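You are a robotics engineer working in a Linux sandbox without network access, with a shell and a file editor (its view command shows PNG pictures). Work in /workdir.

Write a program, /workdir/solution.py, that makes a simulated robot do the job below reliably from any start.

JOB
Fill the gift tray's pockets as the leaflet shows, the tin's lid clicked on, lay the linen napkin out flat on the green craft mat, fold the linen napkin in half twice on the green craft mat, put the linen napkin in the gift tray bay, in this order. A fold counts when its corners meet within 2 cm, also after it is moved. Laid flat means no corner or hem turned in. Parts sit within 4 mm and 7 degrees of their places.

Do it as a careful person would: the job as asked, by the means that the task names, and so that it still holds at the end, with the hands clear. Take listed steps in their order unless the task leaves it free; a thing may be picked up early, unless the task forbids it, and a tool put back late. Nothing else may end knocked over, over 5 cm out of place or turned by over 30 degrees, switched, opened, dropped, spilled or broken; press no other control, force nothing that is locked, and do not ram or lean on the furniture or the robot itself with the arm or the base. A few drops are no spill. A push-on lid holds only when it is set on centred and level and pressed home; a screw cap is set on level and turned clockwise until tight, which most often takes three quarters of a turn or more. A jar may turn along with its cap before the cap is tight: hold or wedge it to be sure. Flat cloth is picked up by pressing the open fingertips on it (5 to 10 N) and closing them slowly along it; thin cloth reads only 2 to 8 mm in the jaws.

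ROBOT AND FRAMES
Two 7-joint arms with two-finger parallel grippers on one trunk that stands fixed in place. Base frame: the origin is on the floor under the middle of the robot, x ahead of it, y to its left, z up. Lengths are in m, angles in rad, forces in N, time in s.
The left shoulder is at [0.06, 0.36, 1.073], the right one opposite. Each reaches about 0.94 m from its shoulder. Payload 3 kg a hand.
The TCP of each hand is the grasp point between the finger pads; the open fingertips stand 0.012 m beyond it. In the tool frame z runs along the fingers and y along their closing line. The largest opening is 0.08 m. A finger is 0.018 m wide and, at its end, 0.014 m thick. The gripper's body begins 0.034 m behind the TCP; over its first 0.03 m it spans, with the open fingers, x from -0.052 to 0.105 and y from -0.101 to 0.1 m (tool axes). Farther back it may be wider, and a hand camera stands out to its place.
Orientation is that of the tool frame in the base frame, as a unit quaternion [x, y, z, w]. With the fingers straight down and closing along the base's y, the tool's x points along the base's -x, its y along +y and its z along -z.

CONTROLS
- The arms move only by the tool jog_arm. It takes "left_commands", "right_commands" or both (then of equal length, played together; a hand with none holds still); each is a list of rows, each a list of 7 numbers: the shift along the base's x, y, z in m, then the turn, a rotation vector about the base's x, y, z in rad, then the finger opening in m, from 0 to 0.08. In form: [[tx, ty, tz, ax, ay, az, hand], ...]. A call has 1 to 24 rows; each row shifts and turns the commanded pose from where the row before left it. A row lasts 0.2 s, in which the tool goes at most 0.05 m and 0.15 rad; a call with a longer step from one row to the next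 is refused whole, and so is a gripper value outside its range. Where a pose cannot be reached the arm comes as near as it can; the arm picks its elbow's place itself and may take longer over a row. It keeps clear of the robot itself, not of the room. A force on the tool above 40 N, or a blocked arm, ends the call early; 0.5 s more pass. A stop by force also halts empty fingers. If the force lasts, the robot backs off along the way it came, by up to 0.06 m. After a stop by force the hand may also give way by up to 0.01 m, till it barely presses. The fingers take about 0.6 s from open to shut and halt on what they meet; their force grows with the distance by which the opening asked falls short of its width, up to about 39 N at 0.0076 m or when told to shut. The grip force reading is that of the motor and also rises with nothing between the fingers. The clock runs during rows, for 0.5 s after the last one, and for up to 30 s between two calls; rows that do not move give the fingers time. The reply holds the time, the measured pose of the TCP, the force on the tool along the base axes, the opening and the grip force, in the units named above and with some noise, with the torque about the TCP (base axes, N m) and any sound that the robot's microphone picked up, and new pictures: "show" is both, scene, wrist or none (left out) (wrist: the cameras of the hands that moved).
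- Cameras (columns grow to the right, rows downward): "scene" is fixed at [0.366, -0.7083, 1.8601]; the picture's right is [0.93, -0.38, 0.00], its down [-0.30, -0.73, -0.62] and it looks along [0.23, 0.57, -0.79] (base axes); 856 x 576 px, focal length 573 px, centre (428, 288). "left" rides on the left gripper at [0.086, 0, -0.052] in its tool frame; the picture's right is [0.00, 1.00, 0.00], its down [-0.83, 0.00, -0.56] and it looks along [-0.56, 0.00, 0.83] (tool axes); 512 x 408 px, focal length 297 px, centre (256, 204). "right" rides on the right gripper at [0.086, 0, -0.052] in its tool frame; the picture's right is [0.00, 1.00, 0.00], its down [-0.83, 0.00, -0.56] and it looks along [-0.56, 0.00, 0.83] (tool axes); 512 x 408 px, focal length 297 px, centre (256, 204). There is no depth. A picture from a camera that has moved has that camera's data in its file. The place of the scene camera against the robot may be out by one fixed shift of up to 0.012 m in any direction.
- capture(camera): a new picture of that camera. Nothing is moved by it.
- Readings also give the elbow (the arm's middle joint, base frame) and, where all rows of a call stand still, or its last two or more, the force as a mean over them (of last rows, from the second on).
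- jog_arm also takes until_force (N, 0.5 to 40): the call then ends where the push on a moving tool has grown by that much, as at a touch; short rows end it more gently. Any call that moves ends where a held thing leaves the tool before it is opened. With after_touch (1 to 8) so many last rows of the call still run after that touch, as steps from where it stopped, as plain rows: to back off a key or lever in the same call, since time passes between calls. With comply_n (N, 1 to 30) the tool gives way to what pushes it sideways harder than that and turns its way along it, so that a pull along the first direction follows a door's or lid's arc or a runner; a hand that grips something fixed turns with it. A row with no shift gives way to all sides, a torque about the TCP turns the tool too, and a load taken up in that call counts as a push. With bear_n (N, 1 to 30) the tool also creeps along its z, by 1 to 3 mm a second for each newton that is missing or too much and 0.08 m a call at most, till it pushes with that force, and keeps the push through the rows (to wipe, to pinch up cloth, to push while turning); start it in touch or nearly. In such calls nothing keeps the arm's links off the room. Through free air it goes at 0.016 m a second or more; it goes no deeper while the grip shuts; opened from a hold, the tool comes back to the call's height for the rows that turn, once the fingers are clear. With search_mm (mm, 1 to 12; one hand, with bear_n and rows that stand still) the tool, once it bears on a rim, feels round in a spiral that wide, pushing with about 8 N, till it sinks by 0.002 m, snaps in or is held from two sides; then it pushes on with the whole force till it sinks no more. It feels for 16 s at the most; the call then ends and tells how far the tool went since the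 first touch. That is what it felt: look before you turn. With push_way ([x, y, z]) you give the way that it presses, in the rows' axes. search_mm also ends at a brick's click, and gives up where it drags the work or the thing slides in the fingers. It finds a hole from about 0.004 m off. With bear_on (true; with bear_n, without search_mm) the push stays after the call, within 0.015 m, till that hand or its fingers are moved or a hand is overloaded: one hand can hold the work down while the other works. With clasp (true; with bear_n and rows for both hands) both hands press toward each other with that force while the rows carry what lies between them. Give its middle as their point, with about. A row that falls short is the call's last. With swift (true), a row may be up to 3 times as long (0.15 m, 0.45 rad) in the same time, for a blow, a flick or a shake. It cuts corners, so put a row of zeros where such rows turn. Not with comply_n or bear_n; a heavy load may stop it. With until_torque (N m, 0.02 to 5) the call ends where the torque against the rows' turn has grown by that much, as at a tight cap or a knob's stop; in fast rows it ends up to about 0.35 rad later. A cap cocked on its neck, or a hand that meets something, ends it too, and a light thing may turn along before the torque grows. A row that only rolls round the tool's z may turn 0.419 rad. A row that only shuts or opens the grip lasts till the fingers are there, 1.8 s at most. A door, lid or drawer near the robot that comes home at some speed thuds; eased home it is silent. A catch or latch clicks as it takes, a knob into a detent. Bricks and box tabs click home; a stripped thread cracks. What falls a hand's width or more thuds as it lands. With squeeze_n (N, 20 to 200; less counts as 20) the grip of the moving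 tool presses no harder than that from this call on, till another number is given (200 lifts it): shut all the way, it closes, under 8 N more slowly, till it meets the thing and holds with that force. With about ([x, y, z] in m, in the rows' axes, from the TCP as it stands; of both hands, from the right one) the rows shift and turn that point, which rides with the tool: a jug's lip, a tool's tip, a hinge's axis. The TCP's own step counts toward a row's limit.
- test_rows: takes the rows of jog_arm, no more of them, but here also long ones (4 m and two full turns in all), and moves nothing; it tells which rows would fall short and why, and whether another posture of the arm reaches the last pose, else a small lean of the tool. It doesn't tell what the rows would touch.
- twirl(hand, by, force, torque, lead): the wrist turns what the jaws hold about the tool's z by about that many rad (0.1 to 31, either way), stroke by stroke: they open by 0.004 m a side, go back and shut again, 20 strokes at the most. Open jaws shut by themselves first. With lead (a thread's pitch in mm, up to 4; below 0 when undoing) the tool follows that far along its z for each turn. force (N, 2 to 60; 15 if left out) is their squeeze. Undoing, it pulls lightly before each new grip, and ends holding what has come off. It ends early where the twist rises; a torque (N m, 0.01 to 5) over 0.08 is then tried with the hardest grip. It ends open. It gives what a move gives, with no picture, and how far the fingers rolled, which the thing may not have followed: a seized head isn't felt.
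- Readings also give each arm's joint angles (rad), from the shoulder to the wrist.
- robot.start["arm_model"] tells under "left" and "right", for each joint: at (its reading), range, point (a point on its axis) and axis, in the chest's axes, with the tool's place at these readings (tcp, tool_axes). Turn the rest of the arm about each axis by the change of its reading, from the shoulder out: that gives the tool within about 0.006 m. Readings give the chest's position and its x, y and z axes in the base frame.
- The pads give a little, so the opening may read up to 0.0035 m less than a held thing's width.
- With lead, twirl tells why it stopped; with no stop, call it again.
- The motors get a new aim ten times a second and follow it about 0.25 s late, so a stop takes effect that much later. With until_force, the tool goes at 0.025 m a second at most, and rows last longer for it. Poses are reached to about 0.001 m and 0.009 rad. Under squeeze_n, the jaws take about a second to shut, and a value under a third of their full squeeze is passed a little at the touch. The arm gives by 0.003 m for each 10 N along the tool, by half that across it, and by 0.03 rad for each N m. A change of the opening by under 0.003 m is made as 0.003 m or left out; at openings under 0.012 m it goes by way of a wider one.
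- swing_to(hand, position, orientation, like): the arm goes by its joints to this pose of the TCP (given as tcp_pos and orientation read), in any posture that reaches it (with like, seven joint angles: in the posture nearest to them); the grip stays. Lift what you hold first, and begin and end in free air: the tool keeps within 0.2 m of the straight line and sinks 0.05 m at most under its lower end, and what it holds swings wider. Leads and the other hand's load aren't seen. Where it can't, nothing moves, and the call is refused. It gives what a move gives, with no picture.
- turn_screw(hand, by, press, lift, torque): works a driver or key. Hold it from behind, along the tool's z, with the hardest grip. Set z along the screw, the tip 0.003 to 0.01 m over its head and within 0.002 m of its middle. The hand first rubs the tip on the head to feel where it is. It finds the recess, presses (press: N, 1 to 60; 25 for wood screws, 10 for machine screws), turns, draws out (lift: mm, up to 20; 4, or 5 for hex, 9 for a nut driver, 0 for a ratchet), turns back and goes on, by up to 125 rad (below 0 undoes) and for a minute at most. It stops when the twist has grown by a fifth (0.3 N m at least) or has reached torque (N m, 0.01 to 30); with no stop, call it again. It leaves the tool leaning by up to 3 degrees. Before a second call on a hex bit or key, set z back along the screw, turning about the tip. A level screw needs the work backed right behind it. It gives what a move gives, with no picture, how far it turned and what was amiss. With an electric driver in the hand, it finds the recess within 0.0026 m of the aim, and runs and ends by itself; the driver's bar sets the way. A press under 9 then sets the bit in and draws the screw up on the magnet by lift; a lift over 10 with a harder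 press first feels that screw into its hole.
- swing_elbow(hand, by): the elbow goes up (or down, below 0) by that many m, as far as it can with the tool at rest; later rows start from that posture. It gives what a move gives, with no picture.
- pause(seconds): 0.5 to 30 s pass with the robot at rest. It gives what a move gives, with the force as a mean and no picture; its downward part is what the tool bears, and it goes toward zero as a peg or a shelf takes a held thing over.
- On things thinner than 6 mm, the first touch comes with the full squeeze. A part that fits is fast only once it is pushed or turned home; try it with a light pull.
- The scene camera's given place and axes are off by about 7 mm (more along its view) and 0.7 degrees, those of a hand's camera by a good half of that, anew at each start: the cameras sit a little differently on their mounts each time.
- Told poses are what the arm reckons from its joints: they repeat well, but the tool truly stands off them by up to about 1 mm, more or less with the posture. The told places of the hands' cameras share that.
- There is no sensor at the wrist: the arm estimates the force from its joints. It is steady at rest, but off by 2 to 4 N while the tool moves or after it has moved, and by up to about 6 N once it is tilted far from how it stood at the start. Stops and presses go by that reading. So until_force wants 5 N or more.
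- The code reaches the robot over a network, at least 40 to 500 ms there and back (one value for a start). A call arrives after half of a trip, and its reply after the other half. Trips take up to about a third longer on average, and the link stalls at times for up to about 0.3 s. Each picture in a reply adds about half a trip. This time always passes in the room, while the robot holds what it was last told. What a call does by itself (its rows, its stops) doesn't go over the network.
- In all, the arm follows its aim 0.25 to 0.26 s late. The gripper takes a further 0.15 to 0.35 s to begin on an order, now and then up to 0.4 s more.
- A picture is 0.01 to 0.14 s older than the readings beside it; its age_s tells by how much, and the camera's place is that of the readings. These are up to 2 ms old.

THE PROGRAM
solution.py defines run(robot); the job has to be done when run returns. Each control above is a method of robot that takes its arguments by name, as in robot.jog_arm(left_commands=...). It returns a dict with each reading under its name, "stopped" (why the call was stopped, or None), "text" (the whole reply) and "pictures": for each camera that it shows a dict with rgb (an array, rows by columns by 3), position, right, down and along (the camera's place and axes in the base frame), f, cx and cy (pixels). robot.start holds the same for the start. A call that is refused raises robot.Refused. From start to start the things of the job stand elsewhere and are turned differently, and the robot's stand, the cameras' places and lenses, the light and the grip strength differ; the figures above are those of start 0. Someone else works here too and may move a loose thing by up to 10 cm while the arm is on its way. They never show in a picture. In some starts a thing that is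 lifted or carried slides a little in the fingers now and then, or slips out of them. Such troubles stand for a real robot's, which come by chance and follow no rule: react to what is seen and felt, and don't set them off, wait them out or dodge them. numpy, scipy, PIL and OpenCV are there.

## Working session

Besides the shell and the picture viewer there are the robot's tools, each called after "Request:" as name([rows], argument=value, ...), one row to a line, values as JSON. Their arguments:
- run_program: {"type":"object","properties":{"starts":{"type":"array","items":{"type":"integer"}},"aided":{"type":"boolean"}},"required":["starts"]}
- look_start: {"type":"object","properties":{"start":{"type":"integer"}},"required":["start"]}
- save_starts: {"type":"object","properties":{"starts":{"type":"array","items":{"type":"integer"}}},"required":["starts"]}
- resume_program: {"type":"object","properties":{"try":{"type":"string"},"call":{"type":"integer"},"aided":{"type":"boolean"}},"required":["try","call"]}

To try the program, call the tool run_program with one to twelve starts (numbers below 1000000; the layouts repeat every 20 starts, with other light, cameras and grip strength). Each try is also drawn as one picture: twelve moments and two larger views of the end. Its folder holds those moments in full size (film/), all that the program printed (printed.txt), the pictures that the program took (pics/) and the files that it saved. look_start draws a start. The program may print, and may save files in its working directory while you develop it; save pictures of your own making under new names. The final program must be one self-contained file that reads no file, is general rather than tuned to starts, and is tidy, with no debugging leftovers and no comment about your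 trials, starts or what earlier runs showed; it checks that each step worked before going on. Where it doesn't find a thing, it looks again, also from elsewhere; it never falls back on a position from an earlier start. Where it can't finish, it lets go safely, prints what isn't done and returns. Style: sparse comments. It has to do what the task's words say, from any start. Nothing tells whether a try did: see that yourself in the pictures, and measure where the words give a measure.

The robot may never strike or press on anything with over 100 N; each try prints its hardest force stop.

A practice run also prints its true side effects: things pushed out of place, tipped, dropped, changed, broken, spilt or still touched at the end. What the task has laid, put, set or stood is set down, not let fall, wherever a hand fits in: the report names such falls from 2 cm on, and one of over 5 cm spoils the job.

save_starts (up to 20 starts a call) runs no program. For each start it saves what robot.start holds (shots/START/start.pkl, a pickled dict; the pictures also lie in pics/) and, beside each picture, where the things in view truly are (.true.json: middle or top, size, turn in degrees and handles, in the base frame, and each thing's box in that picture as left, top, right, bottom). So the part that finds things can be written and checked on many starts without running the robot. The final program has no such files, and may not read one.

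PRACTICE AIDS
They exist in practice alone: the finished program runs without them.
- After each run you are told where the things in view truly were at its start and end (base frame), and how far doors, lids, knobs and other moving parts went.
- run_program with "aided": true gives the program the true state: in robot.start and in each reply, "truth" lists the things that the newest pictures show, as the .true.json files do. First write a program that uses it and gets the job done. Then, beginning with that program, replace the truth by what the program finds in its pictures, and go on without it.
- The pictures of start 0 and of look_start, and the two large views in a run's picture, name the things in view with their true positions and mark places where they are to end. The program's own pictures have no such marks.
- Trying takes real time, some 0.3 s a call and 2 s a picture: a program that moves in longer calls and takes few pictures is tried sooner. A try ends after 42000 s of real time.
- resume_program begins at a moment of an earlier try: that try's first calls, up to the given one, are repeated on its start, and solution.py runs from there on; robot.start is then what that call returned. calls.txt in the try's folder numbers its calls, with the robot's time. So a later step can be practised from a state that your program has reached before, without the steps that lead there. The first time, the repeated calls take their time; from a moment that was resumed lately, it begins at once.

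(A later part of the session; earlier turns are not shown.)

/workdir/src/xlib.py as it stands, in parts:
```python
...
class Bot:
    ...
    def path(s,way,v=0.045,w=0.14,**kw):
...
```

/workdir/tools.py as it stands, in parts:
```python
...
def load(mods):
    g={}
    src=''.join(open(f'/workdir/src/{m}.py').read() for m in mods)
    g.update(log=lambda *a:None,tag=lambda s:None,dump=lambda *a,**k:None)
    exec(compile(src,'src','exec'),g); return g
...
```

Request:
run_program(starts=[123,133,120,130,128,125,121,129,134,124,131,126])

```text
start 123: the program ran to its end; ended at 2170 s after 1277 calls; force stops 0; side effects: none; picture: runs/056_start123/film.png
truly, at the start (base frame, m): votive cup middle [0.761, -0.034, 0.757], turned -99.0 degrees; candle tin middle [0.593, -0.198, 0.76], turned -96.0 degrees; sealed scent vial middle [0.505, -0.171, 0.771], turned -41.0 degrees; matchbox middle [0.493, -0.279, 0.758], turned -96.0 degrees; votive candle middle [0.679, -0.232, 0.765], turned -35.0 degrees; tin lid middle [0.436, -0.179, 0.746], turned 97.0 degrees; linen napkin middle [0.776, 0.135, 0.762], its own corners [[0.732, 0.038, 0.745], [0.84, 0.094, 0.741], [0.839, 0.115, 0.75], [0.679, 0.2, 0.756]], 22% lying open; green craft mat top [0.685, 0.55, 0.742], turned -90.0 degrees; gift tray bay top [0.565, 0.107, 0.745], turned -90.0 degrees; wooden gift tray middle [0.565, 0.07, 0.754], turned -90.0 degrees; blue flower glass middle [0.665, -0.425, 0.77], turned -90.0 degrees; gift set leaflet middle [0.926, -0.11, 0.883], turned -90.0 degrees; blue flower glass middle [0.755, -0.425, 0.77], turned -90.0 degrees
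truly, at the end (base frame, m): votive cup middle [0.645, -0.043, 0.769], turned -144.0 degrees; candle tin middle [0.577, -0.043, 0.772], turned -52.0 degrees; sealed scent vial middle [0.517, -0.043, 0.783], turned -56.0 degrees; matchbox middle [0.473, -0.041, 0.77], turned -90.0 degrees; votive candle middle [0.644, -0.044, 0.782], turned -20.0 degrees; tin lid middle [0.577, -0.043, 0.789], turned 124.0 degrees; linen napkin middle [0.658, 0.467, 0.762], its own corners [[0.619, 0.495, 0.743], [0.725, 0.413, 0.755], [0.707, 0.522, 0.754], [0.585, 0.502, 0.753]], 15% lying open; green craft mat top [0.685, 0.55, 0.742], turned -90.0 degrees; gift tray bay top [0.565, 0.107, 0.745], turned -90.0 degrees; blue flower glass middle [0.665, -0.425, 0.77], turned -90.0 degrees; wooden gift tray middle [0.565, 0.07, 0.754], turned -90.0 degrees; blue flower glass middle [0.635, -0.51, 0.77], turned -90.0 degrees
Starting over with the napkin: the napkin's corners do not meet
Starting over with the napkin: the napkin does not lie flat
Starting over with the napkin: the napkin does not lie flat
Starting over with the napkin: a move ended early: stopped in row 2 (right hand): the held thing left the tool; the commanded pose is now the measured one
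Starting over with the napkin: no second corner came free
Starting over with the napkin: the napkin does not lie flat
Starting over with the napkin: a move ended early: fell short
Starting over with the napkin: a move ended early: fell short
Starting over with the napkin: a move ended early: fell short
Starting over with the napkin: a move ended early: fell short
Stopped: every round with the napkin failed. Not done: laying out, folding and stowing the napkin.

start 133: the program ran to its end; ended at 655 s after 396 calls; force stops 0; side effects: none; picture: runs/056_start133/film.png
truly, at the start (base frame, m): votive cup middle [0.565, -0.218, 0.757], turned -53.0 degrees; candle tin middle [0.458, -0.227, 0.76], turned 63.0 degrees; sealed scent vial middle [0.587, -0.102, 0.771], turned 136.0 degrees; matchbox middle [0.332, -0.257, 0.758], turned 76.0 degrees; votive candle middle [0.576, 0.0, 0.765], turned -36.0 degrees; tin lid middle [0.366, -0.16, 0.746], turned -17.0 degrees; linen napkin middle [0.626, 0.136, 0.762], its own corners [[0.582, 0.038, 0.745], [0.69, 0.094, 0.741], [0.689, 0.115, 0.75], [0.529, 0.201, 0.756]], 22% lying open; green craft mat top [0.535, 0.55, 0.742], turned -90.0 degrees; gift tray bay top [0.415, 0.107, 0.745], turned -90.0 degrees; gift set leaflet middle [0.776, -0.11, 0.883], turned -90.0 degrees; blue flower glass middle [0.605, -0.425, 0.77], turned -90.0 degrees; wooden gift tray middle [0.415, 0.07, 0.754], turned -90.0 degrees; blue flower glass middle [0.515, -0.425, 0.77], turned -90.0 degrees; blue flower glass middle [0.665, -0.505, 0.77], turned -90.0 degrees; blue flower glass middle [0.575, -0.505, 0.77], turned -90.0 degrees
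truly, at the end (base frame, m): votive cup middle [0.497, -0.042, 0.769], turned -64.0 degrees; candle tin middle [0.427, -0.042, 0.772], turned 91.0 degrees; sealed scent vial middle [0.368, -0.043, 0.783], turned 16.0 degrees; matchbox middle [0.325, -0.042, 0.77], turned 90.0 degrees; votive candle middle [0.496, -0.043, 0.782], turned -37.0 degrees; tin lid middle [0.427, -0.042, 0.789], turned -59.0 degrees; linen napkin middle [0.415, 0.11, 0.748], its own corners [[0.492, 0.193, 0.754], [0.484, 0.193, 0.746], [0.497, 0.186, 0.747], [0.495, 0.188, 0.753]], 26% lying open; gift tray bay top [0.415, 0.107, 0.745], turned -90.0 degrees; wooden gift tray middle [0.415, 0.07, 0.754], turned -90.0 degrees; blue flower glass middle [0.515, -0.425, 0.77], turned -90.0 degrees; blue flower glass middle [0.605, -0.425, 0.77], turned -90.0 degrees; blue flower glass middle [0.485, -0.51, 0.77], turned -90.0 degrees; blue flower glass middle [0.575, -0.505, 0.77], turned -90.0 degrees; gift set leaflet middle [0.776, -0.11, 0.883], turned -90.0 degrees; blue flower glass middle [0.665, -0.505, 0.77], turned -90.0 degrees
Done: the tray is filled and the folded napkin lies in its bay.

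start 120: the program ran to its end; ended at 442 s after 271 calls; force stops 0; side effects: none; picture: runs/056_start120/film.png
truly, at the start (base frame, m): votive cup middle [0.508, -0.338, 0.757], turned 92.0 degrees; candle tin middle [0.596, -0.443, 0.76], turned -38.0 degrees; sealed scent vial middle [0.672, -0.404, 0.771], turned 170.0 degrees; matchbox middle [0.62, -0.319, 0.758], turned -134.0 degrees; votive candle middle [0.746, -0.225, 0.765], turned -175.0 degrees; tin lid middle [0.479, -0.434, 0.746], turned 150.0 degrees; linen napkin middle [0.776, -0.015, 0.762], its own corners [[0.731, -0.112, 0.745], [0.84, -0.056, 0.741], [0.839, -0.035, 0.75], [0.679, 0.05, 0.756]], 22% lying open; green craft mat top [0.685, 0.4, 0.742], turned -90.0 degrees; gift tray bay top [0.565, -0.043, 0.745], turned -90.0 degrees; wooden gift tray middle [0.565, -0.08, 0.754], turned -90.0 degrees; gift set leaflet middle [0.926, -0.26, 0.883], turned -90.0 degrees; blue flower glass middle [0.665, -0.575, 0.77], turned -90.0 degrees
truly, at the end (base frame, m): votive cup middle [0.643, -0.191, 0.769], turned 106.0 degrees; candle tin middle [0.574, -0.192, 0.772], turned -37.0 degrees; sealed scent vial middle [0.515, -0.192, 0.783], turned 170.0 degrees; matchbox middle [0.473, -0.192, 0.77], turned -90.0 degrees; votive candle middle [0.642, -0.192, 0.782], turned -175.0 degrees; tin lid middle [0.574, -0.192, 0.789], turned 167.0 degrees; linen napkin middle [0.563, -0.04, 0.748], its own corners [[0.642, 0.041, 0.748], [0.643, 0.04, 0.746], [0.638, 0.042, 0.746], [0.634, 0.045, 0.746]], 27% lying open; green craft mat top [0.685, 0.4, 0.742], turned -90.0 degrees; gift tray bay top [0.564, -0.043, 0.745], turned -90.0 degrees; wooden gift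 tray middle [0.564, -0.08, 0.754], turned -90.0 degrees; blue flower glass middle [0.665, -0.575, 0.77], turned -90.0 degrees; gift set leaflet middle [0.926, -0.26, 0.883], turned -90.0 degrees; blue flower glass middle [0.635, -0.66, 0.77], turned -90.0 degrees
Done: the tray is filled and the folded napkin lies in its bay.

start 130: the program ran to its end; ended at 1369 s after 808 calls; force stops 0; side effects: none; picture: runs/056_start130/film.png
truly, at the start (base frame, m): votive cup middle [0.674, -0.354, 0.757], turned -152.0 degrees; candle tin middle [0.466, -0.235, 0.76], turned 153.0 degrees; sealed scent vial middle [0.683, -0.142, 0.771], turned 180.0 degrees; matchbox middle [0.672, -0.209, 0.758], turned 166.0 degrees; votive candle middle [0.471, -0.322, 0.765], turned 105.0 degrees; tin lid middle [0.365, -0.192, 0.746], turned -157.0 degrees; linen napkin middle [0.676, 0.086, 0.762], its own corners [[0.632, -0.012, 0.745], [0.74, 0.044, 0.741], [0.739, 0.065, 0.75], [0.579, 0.151, 0.756]], 22% lying open; green craft mat top [0.585, 0.5, 0.742], turned -90.0 degrees; gift tray bay top [0.465, 0.057, 0.745], turned -90.0 degrees; gift set leaflet middle [0.823, -0.152, 0.883], turned -89.0 degrees; wooden gift tray middle [0.465, 0.02, 0.754], turned -90.0 degrees; blue flower glass middle [0.565, -0.475, 0.77], turned -90.0 degrees; blue flower glass middle [0.655, -0.475, 0.77], turned -90.0 degrees
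truly, at the end (base frame, m): votive cup middle [0.544, -0.092, 0.769], turned -120.0 degrees; candle tin middle [0.477, -0.092, 0.772], turned 137.0 degrees; sealed scent vial middle [0.417, -0.091, 0.783], turned 150.0 degrees; matchbox middle [0.375, -0.091, 0.77], turned 90.0 degrees; votive candle middle [0.543, -0.092, 0.782], turned 134.0 degrees; tin lid middle [0.477, -0.092, 0.789], turned 168.0 degrees; linen napkin middle [0.466, 0.061, 0.748], its own corners [[0.543, 0.144, 0.751], [0.541, 0.139, 0.748], [0.543, 0.139, 0.746], [0.537, 0.144, 0.746]], 26% lying open; green craft mat top [0.585, 0.5, 0.742], turned -90.0 degrees; gift tray bay top [0.466, 0.057, 0.745], turned -90.0 degrees; wooden gift tray middle [0.466, 0.02, 0.754], turned -90.0 degrees; blue flower glass middle [0.565, -0.475, 0.77], turned -90.0 degrees; blue flower glass middle [0.535, -0.56, 0.77], turned -90.0 degrees; blue flower glass middle [0.655, -0.475, 0.77], turned -90.0 degrees; gift set leaflet middle [0.823, -0.152, 0.883], turned -89.0 degrees; blue flower glass middle [0.625, -0.555, 0.77], turned -90.0 degrees
Starting over with the napkin: no second corner came free
Starting over with the napkin: the napkin does not lie flat
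Starting over with the napkin: a move ended early: fell short
Done: the tray is filled and the folded napkin lies in its bay.

start 128: the program ran to its end; ended at 1604 s after 842 calls; force stops 0; side effects: none; picture: runs/056_start128/film.png
truly, at the start (base frame, m): votive cup middle [0.778, -0.318, 0.757], turned 174.0 degrees; candle tin middle [0.584, -0.365, 0.76], turned -39.0 degrees; sealed scent vial middle [0.52, -0.469, 0.771], turned 91.0 degrees; matchbox middle [0.461, -0.464, 0.758], turned -105.0 degrees; votive candle middle [0.711, -0.451, 0.765], turned -81.0 degrees; tin lid middle [0.48, -0.34, 0.746], turned 174.0 degrees; linen napkin middle [0.776, -0.064, 0.762], its own corners [[0.732, -0.162, 0.745], [0.84, -0.106, 0.741], [0.839, -0.085, 0.75], [0.679, 0.001, 0.756]], 22% lying open; green craft mat top [0.685, 0.35, 0.742], turned -90.0 degrees; gift tray bay top [0.565, -0.093, 0.745], turned -90.0 degrees; wooden gift tray middle [0.565, -0.13, 0.754], turned -90.0 degrees; gift set leaflet middle [0.925, -0.302, 0.883], turned -90.0 degrees
truly, at the end (base frame, m): votive cup middle [0.645, -0.241, 0.769], turned -171.0 degrees; candle tin middle [0.577, -0.241, 0.772], turned -40.0 degrees; sealed scent vial middle [0.516, -0.241, 0.783], turned 107.0 degrees; matchbox middle [0.475, -0.242, 0.77], turned -90.0 degrees; votive candle middle [0.644, -0.241, 0.782], turned -51.0 degrees; tin lid middle [0.577, -0.241, 0.789], turned -111.0 degrees; linen napkin middle [0.56, -0.094, 0.748], its own corners [[0.637, -0.013, 0.751], [0.64, -0.012, 0.747], [0.628, -0.009, 0.746], [0.634, -0.014, 0.758]], 27% lying open; gift tray bay top [0.565, -0.093, 0.745], turned -90.0 degrees; wooden gift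 tray middle [0.565, -0.13, 0.754], turned -90.0 degrees; blue flower glass middle [0.665, -0.625, 0.77], turned -90.0 degrees; gift set leaflet middle [0.925, -0.302, 0.883], turned -90.0 degrees; blue flower glass middle [0.635, -0.71, 0.77], turned -90.0 degrees
Starting over with the napkin: the napkin does not lie flat
Starting over with the napkin: the napkin does not lie flat
Starting over with the napkin: the hands do not hold both layers evenly
Done: the tray is filled and the folded napkin lies in its bay.

start 125: the program ran to its end; ended at 3448 s after 1893 calls; force stops 0; side effects: none; picture: runs/056_start125/film.png
truly, at the start (base frame, m): votive cup middle [0.483, -0.305, 0.757], turned 3.0 degrees; candle tin middle [0.415, -0.437, 0.76], turned 149.0 degrees; sealed scent vial middle [0.609, -0.315, 0.771], turned -116.0 degrees; matchbox middle [0.604, -0.382, 0.758], turned -148.0 degrees; votive candle middle [0.589, -0.201, 0.765], turned 43.0 degrees; tin lid middle [0.332, -0.335, 0.746], turned -162.0 degrees; linen napkin middle [0.626, -0.015, 0.762], its own corners [[0.581, -0.112, 0.745], [0.69, -0.056, 0.741], [0.689, -0.035, 0.75], [0.529, 0.05, 0.756]], 22% lying open; green craft mat top [0.535, 0.4, 0.742], turned -90.0 degrees; gift tray bay top [0.415, -0.043, 0.745], turned -90.0 degrees; gift set leaflet middle [0.776, -0.26, 0.883], turned -90.0 degrees; wooden gift tray middle [0.415, -0.08, 0.754], turned -90.0 degrees
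truly, at the end (base frame, m): votive cup middle [0.494, -0.191, 0.769], turned 34.0 degrees; candle tin middle [0.427, -0.191, 0.772], turned -167.0 degrees; sealed scent vial middle [0.366, -0.191, 0.783], turned -117.0 degrees; matchbox middle [0.323, -0.191, 0.77], turned -90.0 degrees; votive candle middle [0.493, -0.191, 0.782], turned 13.0 degrees; tin lid middle [0.427, -0.191, 0.789], turned -101.0 degrees; linen napkin middle [0.519, 0.285, 0.745], its own corners [[0.593, 0.112, 0.747], [0.594, 0.124, 0.743], [0.596, 0.455, 0.743], [0.605, 0.441, 0.753]], 50% lying open; green craft mat top [0.535, 0.4, 0.742], turned -90.0 degrees; gift tray bay top [0.415, -0.042, 0.745], turned -90.0 degrees; blue flower glass middle [0.515, -0.575, 0.77], turned -90.0 degrees; blue flower glass middle [0.605, -0.575, 0.77], turned -90.0 degrees; blue flower glass middle [0.485, -0.66, 0.77], turned -90.0 degrees; wooden gift tray middle [0.415, -0.079, 0.754], turned -90.0 degrees; blue flower glass middle [0.575, -0.655, 0.77], turned -90.0 degrees; gift set leaflet middle [0.776, -0.26, 0.883], turned -90.0 degrees; blue flower glass middle [0.665, -0.655, 0.77], turned -90.0 degrees
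Starting over with the napkin: the right hand holds no cloth
Starting over with the napkin: the left hand holds no cloth
Starting over with the napkin: the napkin does not lie flat
Starting over with the napkin: the left hand holds no cloth
Starting over with the napkin: no second corner came free
Starting over with the napkin: the napkin does not lie flat
Starting over with the napkin: the napkin's corners do not meet
Starting over with the napkin: the napkin does not lie flat
Starting over with the napkin: the napkin does not lie flat
Starting over with the napkin: the napkin's corners do not meet
Stopped: every round with the napkin failed. Not done: laying out, folding and stowing the napkin.

start 121: the program ran to its end; ended at 561 s after 306 calls; force stops 0; side effects: none; picture: runs/056_start121/film.png
truly, at the start (base frame, m): votive cup middle [0.532, -0.449, 0.757], turned 90.0 degrees; candle tin middle [0.453, -0.51, 0.76], turned 160.0 degrees; sealed scent vial middle [0.615, -0.415, 0.771], turned -29.0 degrees; matchbox middle [0.431, -0.372, 0.758], turned -137.0 degrees; votive candle middle [0.598, -0.321, 0.765], turned -151.0 degrees; tin lid middle [0.345, -0.414, 0.746], turned -131.0 degrees; linen napkin middle [0.626, -0.115, 0.762], its own corners [[0.581, -0.212, 0.745], [0.69, -0.156, 0.741], [0.689, -0.135, 0.75], [0.529, -0.05, 0.756]], 22% lying open; green craft mat top [0.535, 0.3, 0.742], turned -90.0 degrees; gift tray bay top [0.415, -0.143, 0.745], turned -90.0 degrees; wooden gift tray middle [0.415, -0.18, 0.754], turned -90.0 degrees; gift set leaflet middle [0.777, -0.363, 0.883], turned -90.0 degrees
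truly, at the end (base frame, m): votive cup middle [0.494, -0.292, 0.769], turned 104.0 degrees; candle tin middle [0.427, -0.293, 0.772], turned 160.0 degrees; sealed scent vial middle [0.368, -0.291, 0.783], turned -29.0 degrees; matchbox middle [0.324, -0.292, 0.77], turned -91.0 degrees; votive candle middle [0.494, -0.292, 0.782], turned -106.0 degrees; tin lid middle [0.427, -0.293, 0.789], turned -161.0 degrees; linen napkin middle [0.414, -0.141, 0.748], its own corners [[0.49, -0.056, 0.75], [0.482, -0.057, 0.746], [0.492, -0.061, 0.747], [0.492, -0.06, 0.749]], 26% lying open; green craft mat top [0.535, 0.3, 0.742], turned -90.0 degrees; gift tray bay top [0.415, -0.143, 0.745], turned -90.0 degrees; wooden gift tray middle [0.415, -0.18, 0.754], turned -90.0 degrees; blue flower glass middle [0.515, -0.675, 0.77], turned -90.0 degrees; blue flower glass middle [0.605, -0.675, 0.77], turned -90.0 degrees; blue flower glass middle [0.485, -0.76, 0.77], turned -90.0 degrees; blue flower glass middle [0.575, -0.755, 0.77], turned -90.0 degrees; gift set leaflet middle [0.777, -0.363, 0.883], turned -90.0 degrees; blue flower glass middle [0.665, -0.755, 0.77], turned -90.0 degrees
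Done: the tray is filled and the folded napkin lies in its bay.

start 129: the program ran to its end; ended at 510 s after 323 calls; force stops 0; side effects: none; picture: runs/056_start129/film.png
truly, at the start (base frame, m): votive cup middle [0.63, -0.472, 0.757], turned 68.0 degrees; candle tin middle [0.646, -0.353, 0.76], turned 168.0 degrees; sealed scent vial middle [0.698, -0.198, 0.771], turned -1.0 degrees; matchbox middle [0.352, -0.392, 0.758], turned 131.0 degrees; votive candle middle [0.627, -0.232, 0.765], turned -11.0 degrees; tin lid middle [0.473, -0.409, 0.746], turned 142.0 degrees; linen napkin middle [0.676, -0.065, 0.762], its own corners [[0.631, -0.162, 0.745], [0.74, -0.106, 0.741], [0.739, -0.085, 0.75], [0.579, 0.0, 0.756]], 22% lying open; green craft mat top [0.585, 0.35, 0.742], turned -90.0 degrees; gift tray bay top [0.465, -0.093, 0.745], turned -90.0 degrees; gift set leaflet middle [0.826, -0.31, 0.883], turned -90.0 degrees; wooden gift tray middle [0.465, -0.13, 0.754], turned -90.0 degrees; blue flower glass middle [0.565, -0.625, 0.77], turned -90.0 degrees; blue flower glass middle [0.655, -0.625, 0.77], turned -90.0 degrees
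truly, at the end (base frame, m): votive cup middle [0.544, -0.242, 0.769], turned 96.0 degrees; candle tin middle [0.478, -0.242, 0.772], turned -148.0 degrees; sealed scent vial middle [0.418, -0.242, 0.783], turned 14.0 degrees; matchbox middle [0.375, -0.242, 0.77], turned -90.0 degrees; votive candle middle [0.543, -0.243, 0.782], turned -11.0 degrees; tin lid middle [0.478, -0.242, 0.789], turned 147.0 degrees; linen napkin middle [0.464, -0.09, 0.748], its own corners [[0.542, -0.01, 0.751], [0.533, -0.005, 0.746], [0.543, -0.011, 0.746], [0.546, -0.009, 0.75]], 27% lying open; green craft mat top [0.585, 0.35, 0.742], turned -90.0 degrees; gift tray bay top [0.465, -0.093, 0.745], turned -90.0 degrees; wooden gift tray middle [0.465, -0.13, 0.754], turned -90.0 degrees; blue flower glass middle [0.565, -0.625, 0.77], turned -90.0 degrees; blue flower glass middle [0.655, -0.625, 0.77], turned -90.0 degrees; gift set leaflet middle [0.826, -0.31, 0.883], turned -90.0 degrees; blue flower glass middle [0.625, -0.705, 0.77], turned -90.0 degrees
Done: the tray is filled and the folded napkin lies in its bay.

start 134: the program ran to its end; ended at 417 s after 249 calls; force stops 0; side effects: none; picture: runs/056_start134/film.png
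truly, at the start (base frame, m): votive cup middle [0.675, -0.334, 0.757], turned 25.0 degrees; candle tin middle [0.345, -0.412, 0.76], turned 135.0 degrees; sealed scent vial middle [0.638, -0.412, 0.771], turned 144.0 degrees; matchbox middle [0.48, -0.369, 0.758], turned -15.0 degrees; votive candle middle [0.617, -0.218, 0.765], turned 87.0 degrees; tin lid middle [0.561, -0.339, 0.746], turned 86.0 degrees; linen napkin middle [0.676, -0.014, 0.762], its own corners [[0.632, -0.112, 0.745], [0.74, -0.056, 0.741], [0.739, -0.035, 0.75], [0.579, 0.051, 0.756]], 22% lying open; green craft mat top [0.585, 0.4, 0.742], turned -90.0 degrees; gift tray bay top [0.465, -0.043, 0.745], turned -90.0 degrees; gift set leaflet middle [0.826, -0.26, 0.883], turned -90.0 degrees; wooden gift tray middle [0.465, -0.08, 0.754], turned -90.0 degrees; blue flower glass middle [0.565, -0.575, 0.77], turned -90.0 degrees; blue flower glass middle [0.655, -0.575, 0.77], turned -90.0 degrees
truly, at the end (base frame, m): votive cup middle [0.545, -0.191, 0.769], turned 6.0 degrees; candle tin middle [0.478, -0.191, 0.772], turned 164.0 degrees; sealed scent vial middle [0.417, -0.191, 0.783], turned 144.0 degrees; matchbox middle [0.374, -0.191, 0.77], turned 90.0 degrees; votive candle middle [0.544, -0.191, 0.782], turned 87.0 degrees; tin lid middle [0.478, -0.191, 0.789], turned -4.0 degrees; linen napkin middle [0.464, -0.04, 0.748], its own corners [[0.539, 0.045, 0.756], [0.535, 0.042, 0.746], [0.54, 0.041, 0.747], [0.543, 0.042, 0.751]], 26% lying open; green craft mat top [0.585, 0.4, 0.742], turned -90.0 degrees; gift tray bay top [0.465, -0.043, 0.745], turned -90.0 degrees; wooden gift tray middle [0.465, -0.08, 0.754], turned -90.0 degrees; blue flower glass middle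 [0.565, -0.575, 0.77], turned -90.0 degrees; blue flower glass middle [0.535, -0.66, 0.77], turned -90.0 degrees; blue flower glass middle [0.655, -0.575, 0.77], turned -90.0 degrees; gift set leaflet middle [0.826, -0.26, 0.883], turned -90.0 degrees; blue flower glass middle [0.625, -0.655, 0.77], turned -90.0 degrees
Done: the tray is filled and the folded napkin lies in its bay.

start 124: the program ran to its end; ended at 787 s after 474 calls; force stops 0; side effects: none; picture: runs/056_start124/film.png
truly, at the start (base frame, m): votive cup middle [0.721, -0.265, 0.757], turned 170.0 degrees; candle tin middle [0.444, -0.401, 0.76], turned 67.0 degrees; sealed scent vial middle [0.439, -0.499, 0.771], turned -89.0 degrees; matchbox middle [0.662, -0.492, 0.758], turned 98.0 degrees; votive candle middle [0.526, -0.434, 0.765], turned 120.0 degrees; tin lid middle [0.507, -0.518, 0.746], turned -20.0 degrees; linen napkin middle [0.726, -0.115, 0.762], its own corners [[0.681, -0.212, 0.745], [0.79, -0.156, 0.741], [0.789, -0.135, 0.75], [0.629, -0.05, 0.756]], 22% lying open; green craft mat top [0.635, 0.3, 0.742], turned -90.0 degrees; gift tray bay top [0.515, -0.143, 0.745], turned -90.0 degrees; wooden gift tray middle [0.515, -0.18, 0.754], turned -90.0 degrees; gift set leaflet middle [0.876, -0.36, 0.883], turned -90.0 degrees
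truly, at the end (base frame, m): votive cup middle [0.596, -0.292, 0.769], turned 172.0 degrees; candle tin middle [0.528, -0.292, 0.772], turned 142.0 degrees; sealed scent vial middle [0.467, -0.292, 0.783], turned -74.0 degrees; matchbox middle [0.424, -0.291, 0.77], turned 91.0 degrees; votive candle middle [0.594, -0.293, 0.782], turned 135.0 degrees; tin lid middle [0.528, -0.292, 0.789], turned 54.0 degrees; linen napkin middle [0.514, -0.139, 0.748], its own corners [[0.589, -0.052, 0.748], [0.578, -0.076, 0.748], [0.595, -0.06, 0.747], [0.585, -0.055, 0.746]], 27% lying open; gift tray bay top [0.515, -0.143, 0.745], turned -90.0 degrees; wooden gift tray middle [0.515, -0.18, 0.754], turned -90.0 degrees; blue flower glass middle [0.615, -0.675, 0.77], turned -90.0 degrees; blue flower glass middle [0.585, -0.76, 0.77], turned -90.0 degrees; gift set leaflet middle [0.876, -0.36, 0.883], turned -90.0 degrees; blue flower glass middle [0.705, -0.675, 0.77], turned -90.0 degrees
Trying again: the cup has moved
Starting over with the napkin: the napkin does not lie flat
Done: the tray is filled and the folded napkin lies in its bay.

start 131: the program ran to its end; ended at 461 s after 256 calls; force stops 0; side effects: none; picture: runs/056_start131/film.png
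truly, at the start (base frame, m): votive cup middle [0.45, -0.353, 0.757], turned -11.0 degrees; candle tin middle [0.664, -0.33, 0.76], turned -89.0 degrees; sealed scent vial middle [0.585, -0.439, 0.771], turned -143.0 degrees; matchbox middle [0.475, -0.431, 0.758], turned 53.0 degrees; votive candle middle [0.704, -0.15, 0.765], turned -119.0 degrees; tin lid middle [0.574, -0.312, 0.746], turned -103.0 degrees; linen napkin middle [0.726, -0.015, 0.762], its own corners [[0.681, -0.112, 0.745], [0.79, -0.056, 0.741], [0.789, -0.035, 0.75], [0.629, 0.05, 0.756]], 22% lying open; green craft mat top [0.635, 0.4, 0.742], turned -90.0 degrees; gift tray bay top [0.515, -0.043, 0.745], turned -90.0 degrees; wooden gift tray middle [0.515, -0.08, 0.754], turned -90.0 degrees; gift set leaflet middle [0.876, -0.26, 0.883], turned -90.0 degrees; blue flower glass middle [0.615, -0.575, 0.77], turned -90.0 degrees; blue flower glass middle [0.705, -0.575, 0.77], turned -90.0 degrees
truly, at the end (base frame, m): votive cup middle [0.594, -0.192, 0.769], turned 3.0 degrees; candle tin middle [0.525, -0.191, 0.772], turned -74.0 degrees; sealed scent vial middle [0.466, -0.192, 0.783], turned -128.0 degrees; matchbox middle [0.422, -0.192, 0.77], turned 91.0 degrees; votive candle middle [0.592, -0.192, 0.782], turned -149.0 degrees; tin lid middle [0.525, -0.191, 0.789], turned -42.0 degrees; linen napkin middle [0.512, -0.039, 0.748], its own corners [[0.59, 0.044, 0.749], [0.593, 0.04, 0.747], [0.592, 0.04, 0.746], [0.585, 0.044, 0.746]], 27% lying open; green craft mat top [0.635, 0.4, 0.742], turned -90.0 degrees; gift tray bay top [0.514, -0.043, 0.745], turned -90.0 degrees; wooden gift tray middle [0.514, -0.08, 0.754], turned -90.0 degrees; blue flower glass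 middle [0.615, -0.575, 0.77], turned -90.0 degrees; blue flower glass middle [0.585, -0.66, 0.77], turned -90.0 degrees; gift set leaflet middle [0.876, -0.26, 0.883], turned -90.0 degrees; blue flower glass middle [0.705, -0.575, 0.77], turned -90.0 degrees
Trying again: the candle has moved
Done: the tray is filled and the folded napkin lies in its bay.

start 126: the program ran to its end; ended at 436 s after 250 calls; force stops 1, the hardest at 40 N; side effects: none; picture: runs/056_start126/film.png
truly, at the start (base frame, m): votive cup middle [0.606, -0.3, 0.757], turned 101.0 degrees; candle tin middle [0.448, -0.435, 0.76], turned -23.0 degrees; sealed scent vial middle [0.37, -0.523, 0.771], turned -58.0 degrees; matchbox middle [0.588, -0.438, 0.758], turned 23.0 degrees; votive candle middle [0.346, -0.327, 0.765], turned 159.0 degrees; tin lid middle [0.326, -0.438, 0.746], turned -118.0 degrees; linen napkin middle [0.626, -0.064, 0.762], its own corners [[0.582, -0.162, 0.745], [0.69, -0.106, 0.741], [0.689, -0.085, 0.75], [0.529, 0.001, 0.756]], 22% lying open; green craft mat top [0.535, 0.35, 0.742], turned -90.0 degrees; gift tray bay top [0.415, -0.093, 0.745], turned -90.0 degrees; wooden gift tray middle [0.415, -0.13, 0.754], turned -90.0 degrees; gift set leaflet middle [0.776, -0.31, 0.883], turned -90.0 degrees; blue flower glass middle [0.515, -0.625, 0.77], turned -90.0 degrees; blue flower glass middle [0.605, -0.625, 0.77], turned -90.0 degrees
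truly, at the end (base frame, m): votive cup middle [0.495, -0.242, 0.769], turned 116.0 degrees; candle tin middle [0.428, -0.241, 0.772], turned -8.0 degrees; sealed scent vial middle [0.367, -0.241, 0.783], turned -28.0 degrees; matchbox middle [0.324, -0.243, 0.77], turned 90.0 degrees; votive candle middle [0.494, -0.242, 0.782], turned 99.0 degrees; tin lid middle [0.428, -0.241, 0.789], turned -76.0 degrees; linen napkin middle [0.415, -0.09, 0.748], its own corners [[0.494, -0.007, 0.751], [0.487, -0.007, 0.746], [0.493, -0.013, 0.747], [0.494, -0.01, 0.749]], 27% lying open; green craft mat top [0.535, 0.35, 0.742], turned -90.0 degrees; gift tray bay top [0.415, -0.093, 0.745], turned -90.0 degrees; wooden gift tray middle [0.415, -0.13, 0.754], turned -90.0 degrees; blue flower glass middle [0.515, -0.625, 0.77], turned -90.0 degrees; blue flower glass middle [0.605, -0.625, 0.77], turned -90.0 degrees; blue flower glass middle [0.485, -0.71, 0.77], turned -90.0 degrees; blue flower glass middle [0.575, -0.705, 0.77], turned -90.0 degrees; gift set leaflet middle [0.776, -0.31, 0.883], turned -90.0 degrees; blue flower glass middle [0.665, -0.705, 0.77], turned -90.0 degrees
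Done: the tray is filled and the folded napkin lies in its bay.
```

```bash
cd /workdir; ls runs/056_start123 runs/056_start123/film; ls runs/056_start123/pics | wc -l; tail -5 runs/056_start123/calls.txt | cut -c1-400; ls runs/056_start123/pics | tail -20
```

```text
runs/056_start123:
calls.txt
film
film.png
pics
printed.txt
solution.py

runs/056_start123/film:
00_0s.png
01_50s.png
02_125s.png
03_206s.png
04_322s.png
05_496s.png
06_762s.png
07_938s.png
08_1155s.png
09_1422s.png
10_1944s.png
11_2170s.png
634
1273 2163.1 s jog_arm
1274 2164.6 s jog_arm
1275 2166.0 s jog_arm
1276 2167.6 s jog_arm
1277 2169.6 s jog_arm
961_right.json
961_right.png
964_right.json
964_right.png
966_right.json
966_right.png
970_right.json
970_right.png
972_right.json
972_right.png
974_right.json
974_right.png
977_right.json
977_right.png
979_right.json
979_right.png
981_right.json
981_right.png
991_left.json
991_left.png
```

View /workdir/runs/056_start123/film.png

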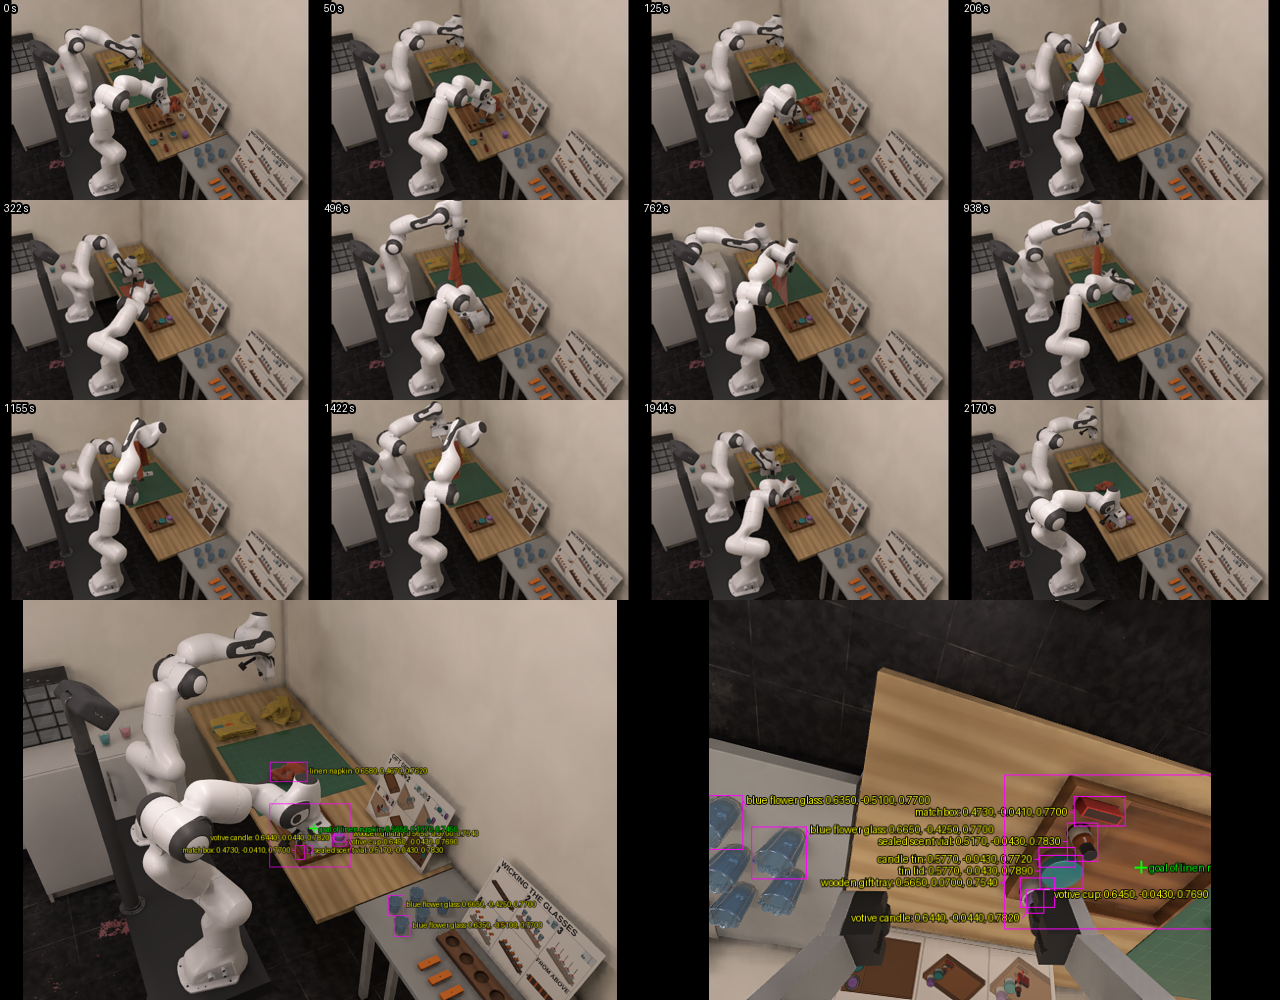

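```bash
cd /workdir; ls runs/056_start123/pics/*.png | sed 's/.*\///' | sort -n | awk -F_ '$1>930' | tr '\n' ' '; echo; awk '$1>=1040' runs/056_start123/calls.txt | awk '{printf "%s:%s:%s ", $1,$2,substr($4,1,3)}'; echo; cat runs/056_start123/pics/991_left.json | head -c 800
```

```text
932_right.png 934_right.png 936_right.png 939_right.png 941_right.png 943_right.png 946_right.png 948_right.png 950_right.png 953_right.png 955_right.png 957_right.png 961_right.png 964_right.png 966_right.png 970_right.png 972_right.png 974_right.png 977_right.png 979_right.png 981_right.png 991_left.png 1002_right.png 1004_right.png 1006_right.png 1008_right.png 1016_left.png 1018_left.png 1020_left.png 1029_right.png 1031_right.png 1033_right.png 1036_right.png 1038_right.png 1040_right.png 1046_right.png 1048_right.png 1050_right.png 1057_right.png 1059_right.png 1061_right.png 1069_left.png 1071_left.png 1073_left.png 1082_right.png 1084_right.png 1086_right.png 1103_left.png 1111_left.png 1117_left.png 1128_right.png 1130_right.png 1132_right.png 1139_left.png 1141_left.png 1143_left.png 1152_right.png 1154_right.png 1156_right.png 1159_right.png 1161_right.png 1163_right.png 1167_right.png 1169_right.png 1171_right.png 1175_right.png 1177_right.png 1179_right.png 1182_right.png 1184_right.png 1186_right.png 1201_left.png 1208_left.png 1210_left.png 1217_left.png 1219_left.png 1233_left.png 1239_left.png 1264_left.png 1266_left.png 1299_left.png 1327_left.png 
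1040:1746.7:jog 1041:1750.2:jog 1042:1752.4:jog 1043:1752.5:cap 1044:1755.3:jog 1045:1757.4:jog 1046:1758.9:jog 1047:1760.1:jog 1048:1762.4:jog 1049:1762.5:cap 1050:1764.6:jog 1051:1766.5:jog 1052:1770.0:jog 1053:1771.2:jog 1054:1773.1:jog 1055:1775.7:jog 1056:1778.6:jog 1057:1781.2:jog 1058:1782.0:jog 1059:1785.3:jog 1060:1785.3:cap 1061:1786.9:jog 1062:1786.9:cap 1063:1788.6:jog 1064:1788.6:cap 1065:1790.9:jog 1066:1792.6:jog 1067:1796.4:jog 1068:1798.1:jog 1069:1800.1:jog 1070:1803.0:jog 1071:1803.1:cap 1072:1804.6:jog 1073:1804.6:cap 1074:1806.3:jog 1075:1806.3:cap 1076:1808.6:jog 1077:1810.1:jog 1078:1813.9:jog 1079:1816.0:jog 1080:1817.9:jog 1081:1823.3:jog 1082:1824.7:jog 1083:1827.6:jog 1084:1827.7:cap 1085:1829.1:jog 1086:1829.2:cap 1087:1830.8:jog 1088:1830.9:cap 1089:1834.8:jog 1090:1836.1:jog 1091:1836.2:cap 1092:1837.6:jog 1093:1837.7:cap 1094:1839.3:jog 1095:1839.4:cap 1096:1843.3:jog 1097:1844.8:jog 1098:1844.8:cap 1099:1846.2:jog 1100:1846.3:cap 1101:1848.0:jog 1102:1848.0:cap 1103:1853.5:jog 1104:1858.0:jog 1105:1859.4:jog 1106:1859.5:cap 1107:1860.9:jog 1108:1860.9:cap 1109:1862.6:jog 1110:1862.6:cap 1111:1865.9:jog 1112:1867.3:jog 1113:1867.3:cap 1114:1868.8:jog 1115:1868.8:cap 1116:1870.5:jog 1117:1870.5:cap 1118:1872.8:jog 1119:1874.8:jog 1120:1876.8:jog 1121:1880.6:jog 1122:1881.7:jog 1123:1882.9:jog 1124:1884.0:jog 1125:1885.2:jog 1126:1886.3:jog 1127:1890.9:jog 1128:1894.7:jog 1129:1897.0:jog 1130:1900.3:jog 1131:1902.6:jog 1132:1902.7:cap 1133:1904.9:jog 1134:1908.6:jog 1135:1910.5:jog 1136:1913.7:jog 1137:1917.8:jog 1138:1920.0:jog 1139:1920.0:cap 1140:1920.9:jog 1141:1920.9:cap 1142:1923.4:jog 1143:1926.5:jog 1144:1928.4:jog 1145:1931.7:jog 1146:1934.9:jog 1147:1936.8:jog 1148:1936.9:cap 1149:1938.0:jog 1150:1938.0:cap 1151:1941.1:jog 1152:1944.0:jog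 1153:1945.3:jog 1154:1948.5:jog 1155:1949.6:jog 1156:1952.4:jog 1157:1955.2:jog 1158:1956.5:jog 1159:1958.3:jog 1160:1961.5:jog 1161:1964.8:jog 1162:1967.0:swi 1163:1967.1:cap 1164:1968.9:jog 1165:1969.9:jog 1166:1975.2:jog 1167:1976.2:jog 1168:1979.2:jog 1169:1979.3:cap 1170:1982.7:jog 1171:1986.1:jog 1172:1987.1:jog 1173:1990.7:jog 1174:1991.9:jog 1175:1993.5:jog 1176:1995.0:jog 1177:1997.5:jog 1178:1999.5:jog 1179:2002.5:jog 1180:2005.0:jog 1181:2006.7:jog 1182:2009.7:jog 1183:2010.5:jog 1184:2011.2:jog 1185:2012.0:jog 1186:2013.5:jog 1187:2014.6:jog 1188:2016.8:jog 1189:2018.0:jog 1190:2019.1:jog 1191:2020.1:jog 1192:2021.2:jog 1193:2024.9:jog 1194:2025.0:cap 1195:2027.0:jog 1196:2027.0:cap 1197:2029.3:jog 1198:2030.6:jog 1199:2033.3:jog 1200:2034.3:jog 1201:2035.7:jog 1202:2037.0:jog 1203:2040.6:jog 1204:2041.7:jog 1205:2043.7:jog 1206:2046.1:jog 1207:2049.8:jog 1208:2050.5:jog 1209:2051.8:jog 1210:2053.5:jog 1211:2054.7:jog 1212:2057.7:jog 1213:2058.6:jog 1214:2059.8:jog 1215:2060.7:jog 1216:2061.9:jog 1217:2064.2:jog 1218:2066.1:jog 1219:2069.2:jog 1220:2070.8:jog 1221:2071.7:jog 1222:2073.7:jog 1223:2074.6:jog 1224:2075.8:jog 1225:2076.8:jog 1226:2077.9:jog 1227:2080.0:jog 1228:2080.0:cap 1229:2081.8:jog 1230:2084.6:jog 1231:2086.4:jog 1232:2088.8:jog 1233:2091.9:jog 1234:2092.6:jog 1235:2093.9:jog 1236:2095.8:jog 1237:2097.3:jog 1238:2100.4:jog 1239:2101.4:jog 1240:2102.5:jog 1241:2103.5:jog 1242:2104.9:jog 1243:2105.7:swi 1244:2107.8:jog 1245:2109.6:jog 1246:2112.7:jog 1247:2114.5:jog 1248:2115.5:jog 1249:2117.5:jog 1250:2118.5:jog 1251:2119.6:jog 1252:2120.8:jog 1253:2122.0:jog 1254:2122.8:swi 1255:2124.9:jog 1256:2124.9:cap 1257:2127.0:jog 1258:2128.1:jog 1259:2131.7:jog 1260:2132.8:jog 1261:2134.8:jog 1262:2137.1:jog 1263:2140.1:jog 1264:2140.8:jog 1265:2142.1:jog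 1266:2143.9:jog 1267:2147.8:jog 1268:2149.9:swi 1269:2153.7:jog 1270:2156.5:jog 1271:2160.4:jog 1272:2162.1:jog 1273:2163.1:jog 1274:2164.6:jog 1275:2166.0:jog 1276:2167.6:jog 1277:2169.6:jog 
{"position": [0.5399, 0.4501, 1.183], "right": [-0.195, 0.9808, 0.0002], "down": [0.9527, 0.1894, 0.2379], "along": [0.2333, 0.0466, -0.9713], "f": 296.8, "cx": 256.0, "cy": 204.0, "age_s": 0.046}
```

View /workdir/runs/056_start123/film/10_1944s.png

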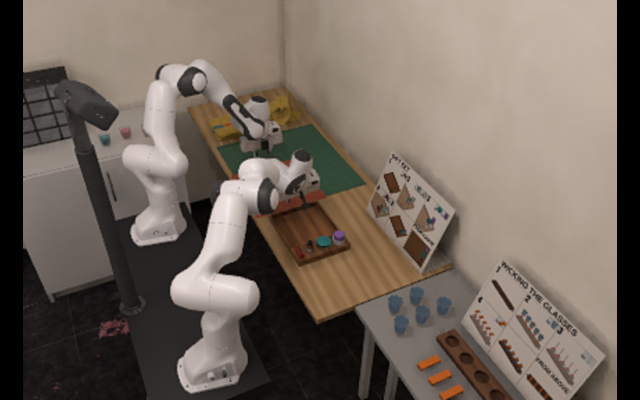

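View /workdir/runs/056_start123/film/11_2170s.png

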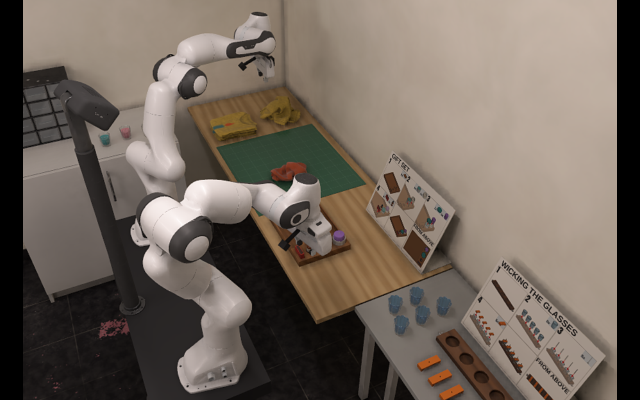

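```bash
cd /workdir; cat > mm.py <<'E'
import sys,cv2,json,glob,numpy as np,os
run=sys.argv[1]; ids=sys.argv[2].split(','); cols=int(sys.argv[3]); sc=float(sys.argv[4])
ims=[]
for i in ids:
    f=glob.glob(f'runs/{run}/pics/{int(i):03d}_*.png')[0]
    im=cv2.resize(cv2.imread(f),None,fx=sc,fy=sc,interpolation=cv2.INTER_AREA)
    j=json.load(open(f[:-4]+'.json'))
    cv2.putText(im,os.path.basename(f)[:-4]+' %.2f %.2f %.2f'%tuple(j['position']),(3,12),0,0.4,(255,255,255),1)
    ims.append(im)
while len(ims)%cols: ims.append(np.zeros_like(ims[0]))
cv2.imwrite('v/a.png',np.vstack([np.hstack(ims[i:i+cols]) for i in range(0,len(ims),cols)]))
E
python3 mm.py 056_start123 1201,1208,1210,1217,1219,1233,1239,1264,1266,1299,1327 4 0.7
```

```text
(no output)
```

View /workdir/v/a.png

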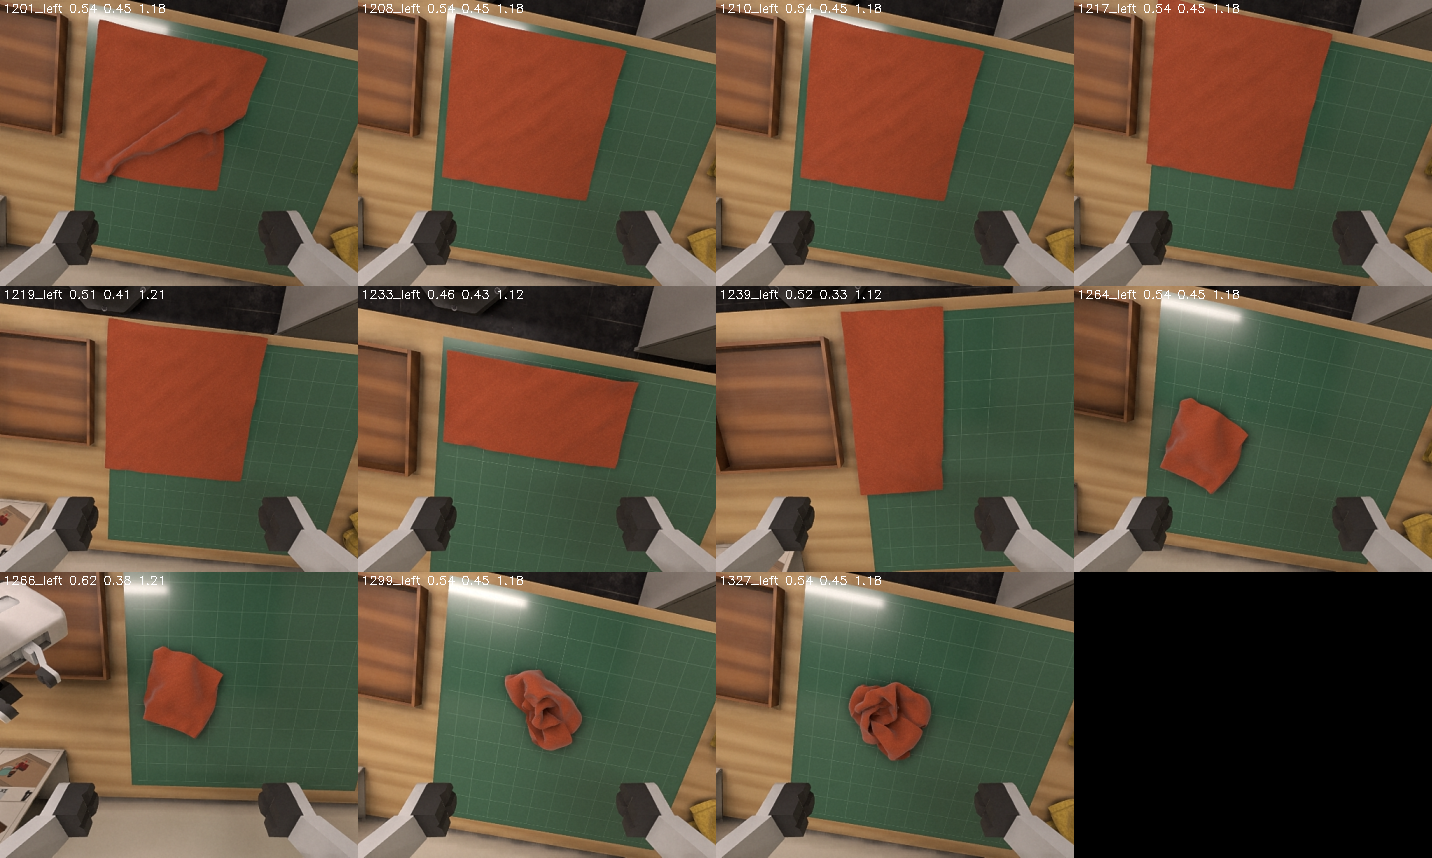

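```bash
cd /workdir; cat > md.py <<'E'
import sys,cv2,json,glob,numpy as np,os
run=sys.argv[1]; cols=int(sys.argv[2]); sc=float(sys.argv[3]); lo=int(sys.argv[4]) if len(sys.argv)>4 else 0; hi=int(sys.argv[5]) if len(sys.argv)>5 else 99999
ims=[]
for f in sorted(glob.glob(f'runs/{run}/pics/*_left.png'),key=lambda f:int(os.path.basename(f).split('_')[0])):
    n=int(os.path.basename(f).split('_')[0])
    j=json.load(open(f[:-4]+'.json'))
    if j['along'][2]>-0.85 or not lo<=n<=hi: continue
    im=cv2.resize(cv2.imread(f)[:330,60:450],None,fx=sc,fy=sc,interpolation=cv2.INTER_AREA)
    cv2.putText(im,str(n)+' z%.2f'%j['position'][2],(3,12),0,0.4,(255,255,255),1)
    ims.append(im)
print(len(ims))
while len(ims)%cols: ims.append(np.zeros_like(ims[0]))
cv2.imwrite(sys.argv[6] if len(sys.argv)>6 else 'v/a.png',np.vstack([np.hstack(ims[i:i+cols]) for i in range(0,len(ims),cols)]))
E
python3 md.py 056_start125 7 0.62 60 99999 v/a.png; python3 md.py 056_start123 7 0.62 60 1200 v/b.png
```

```text
39
27
```

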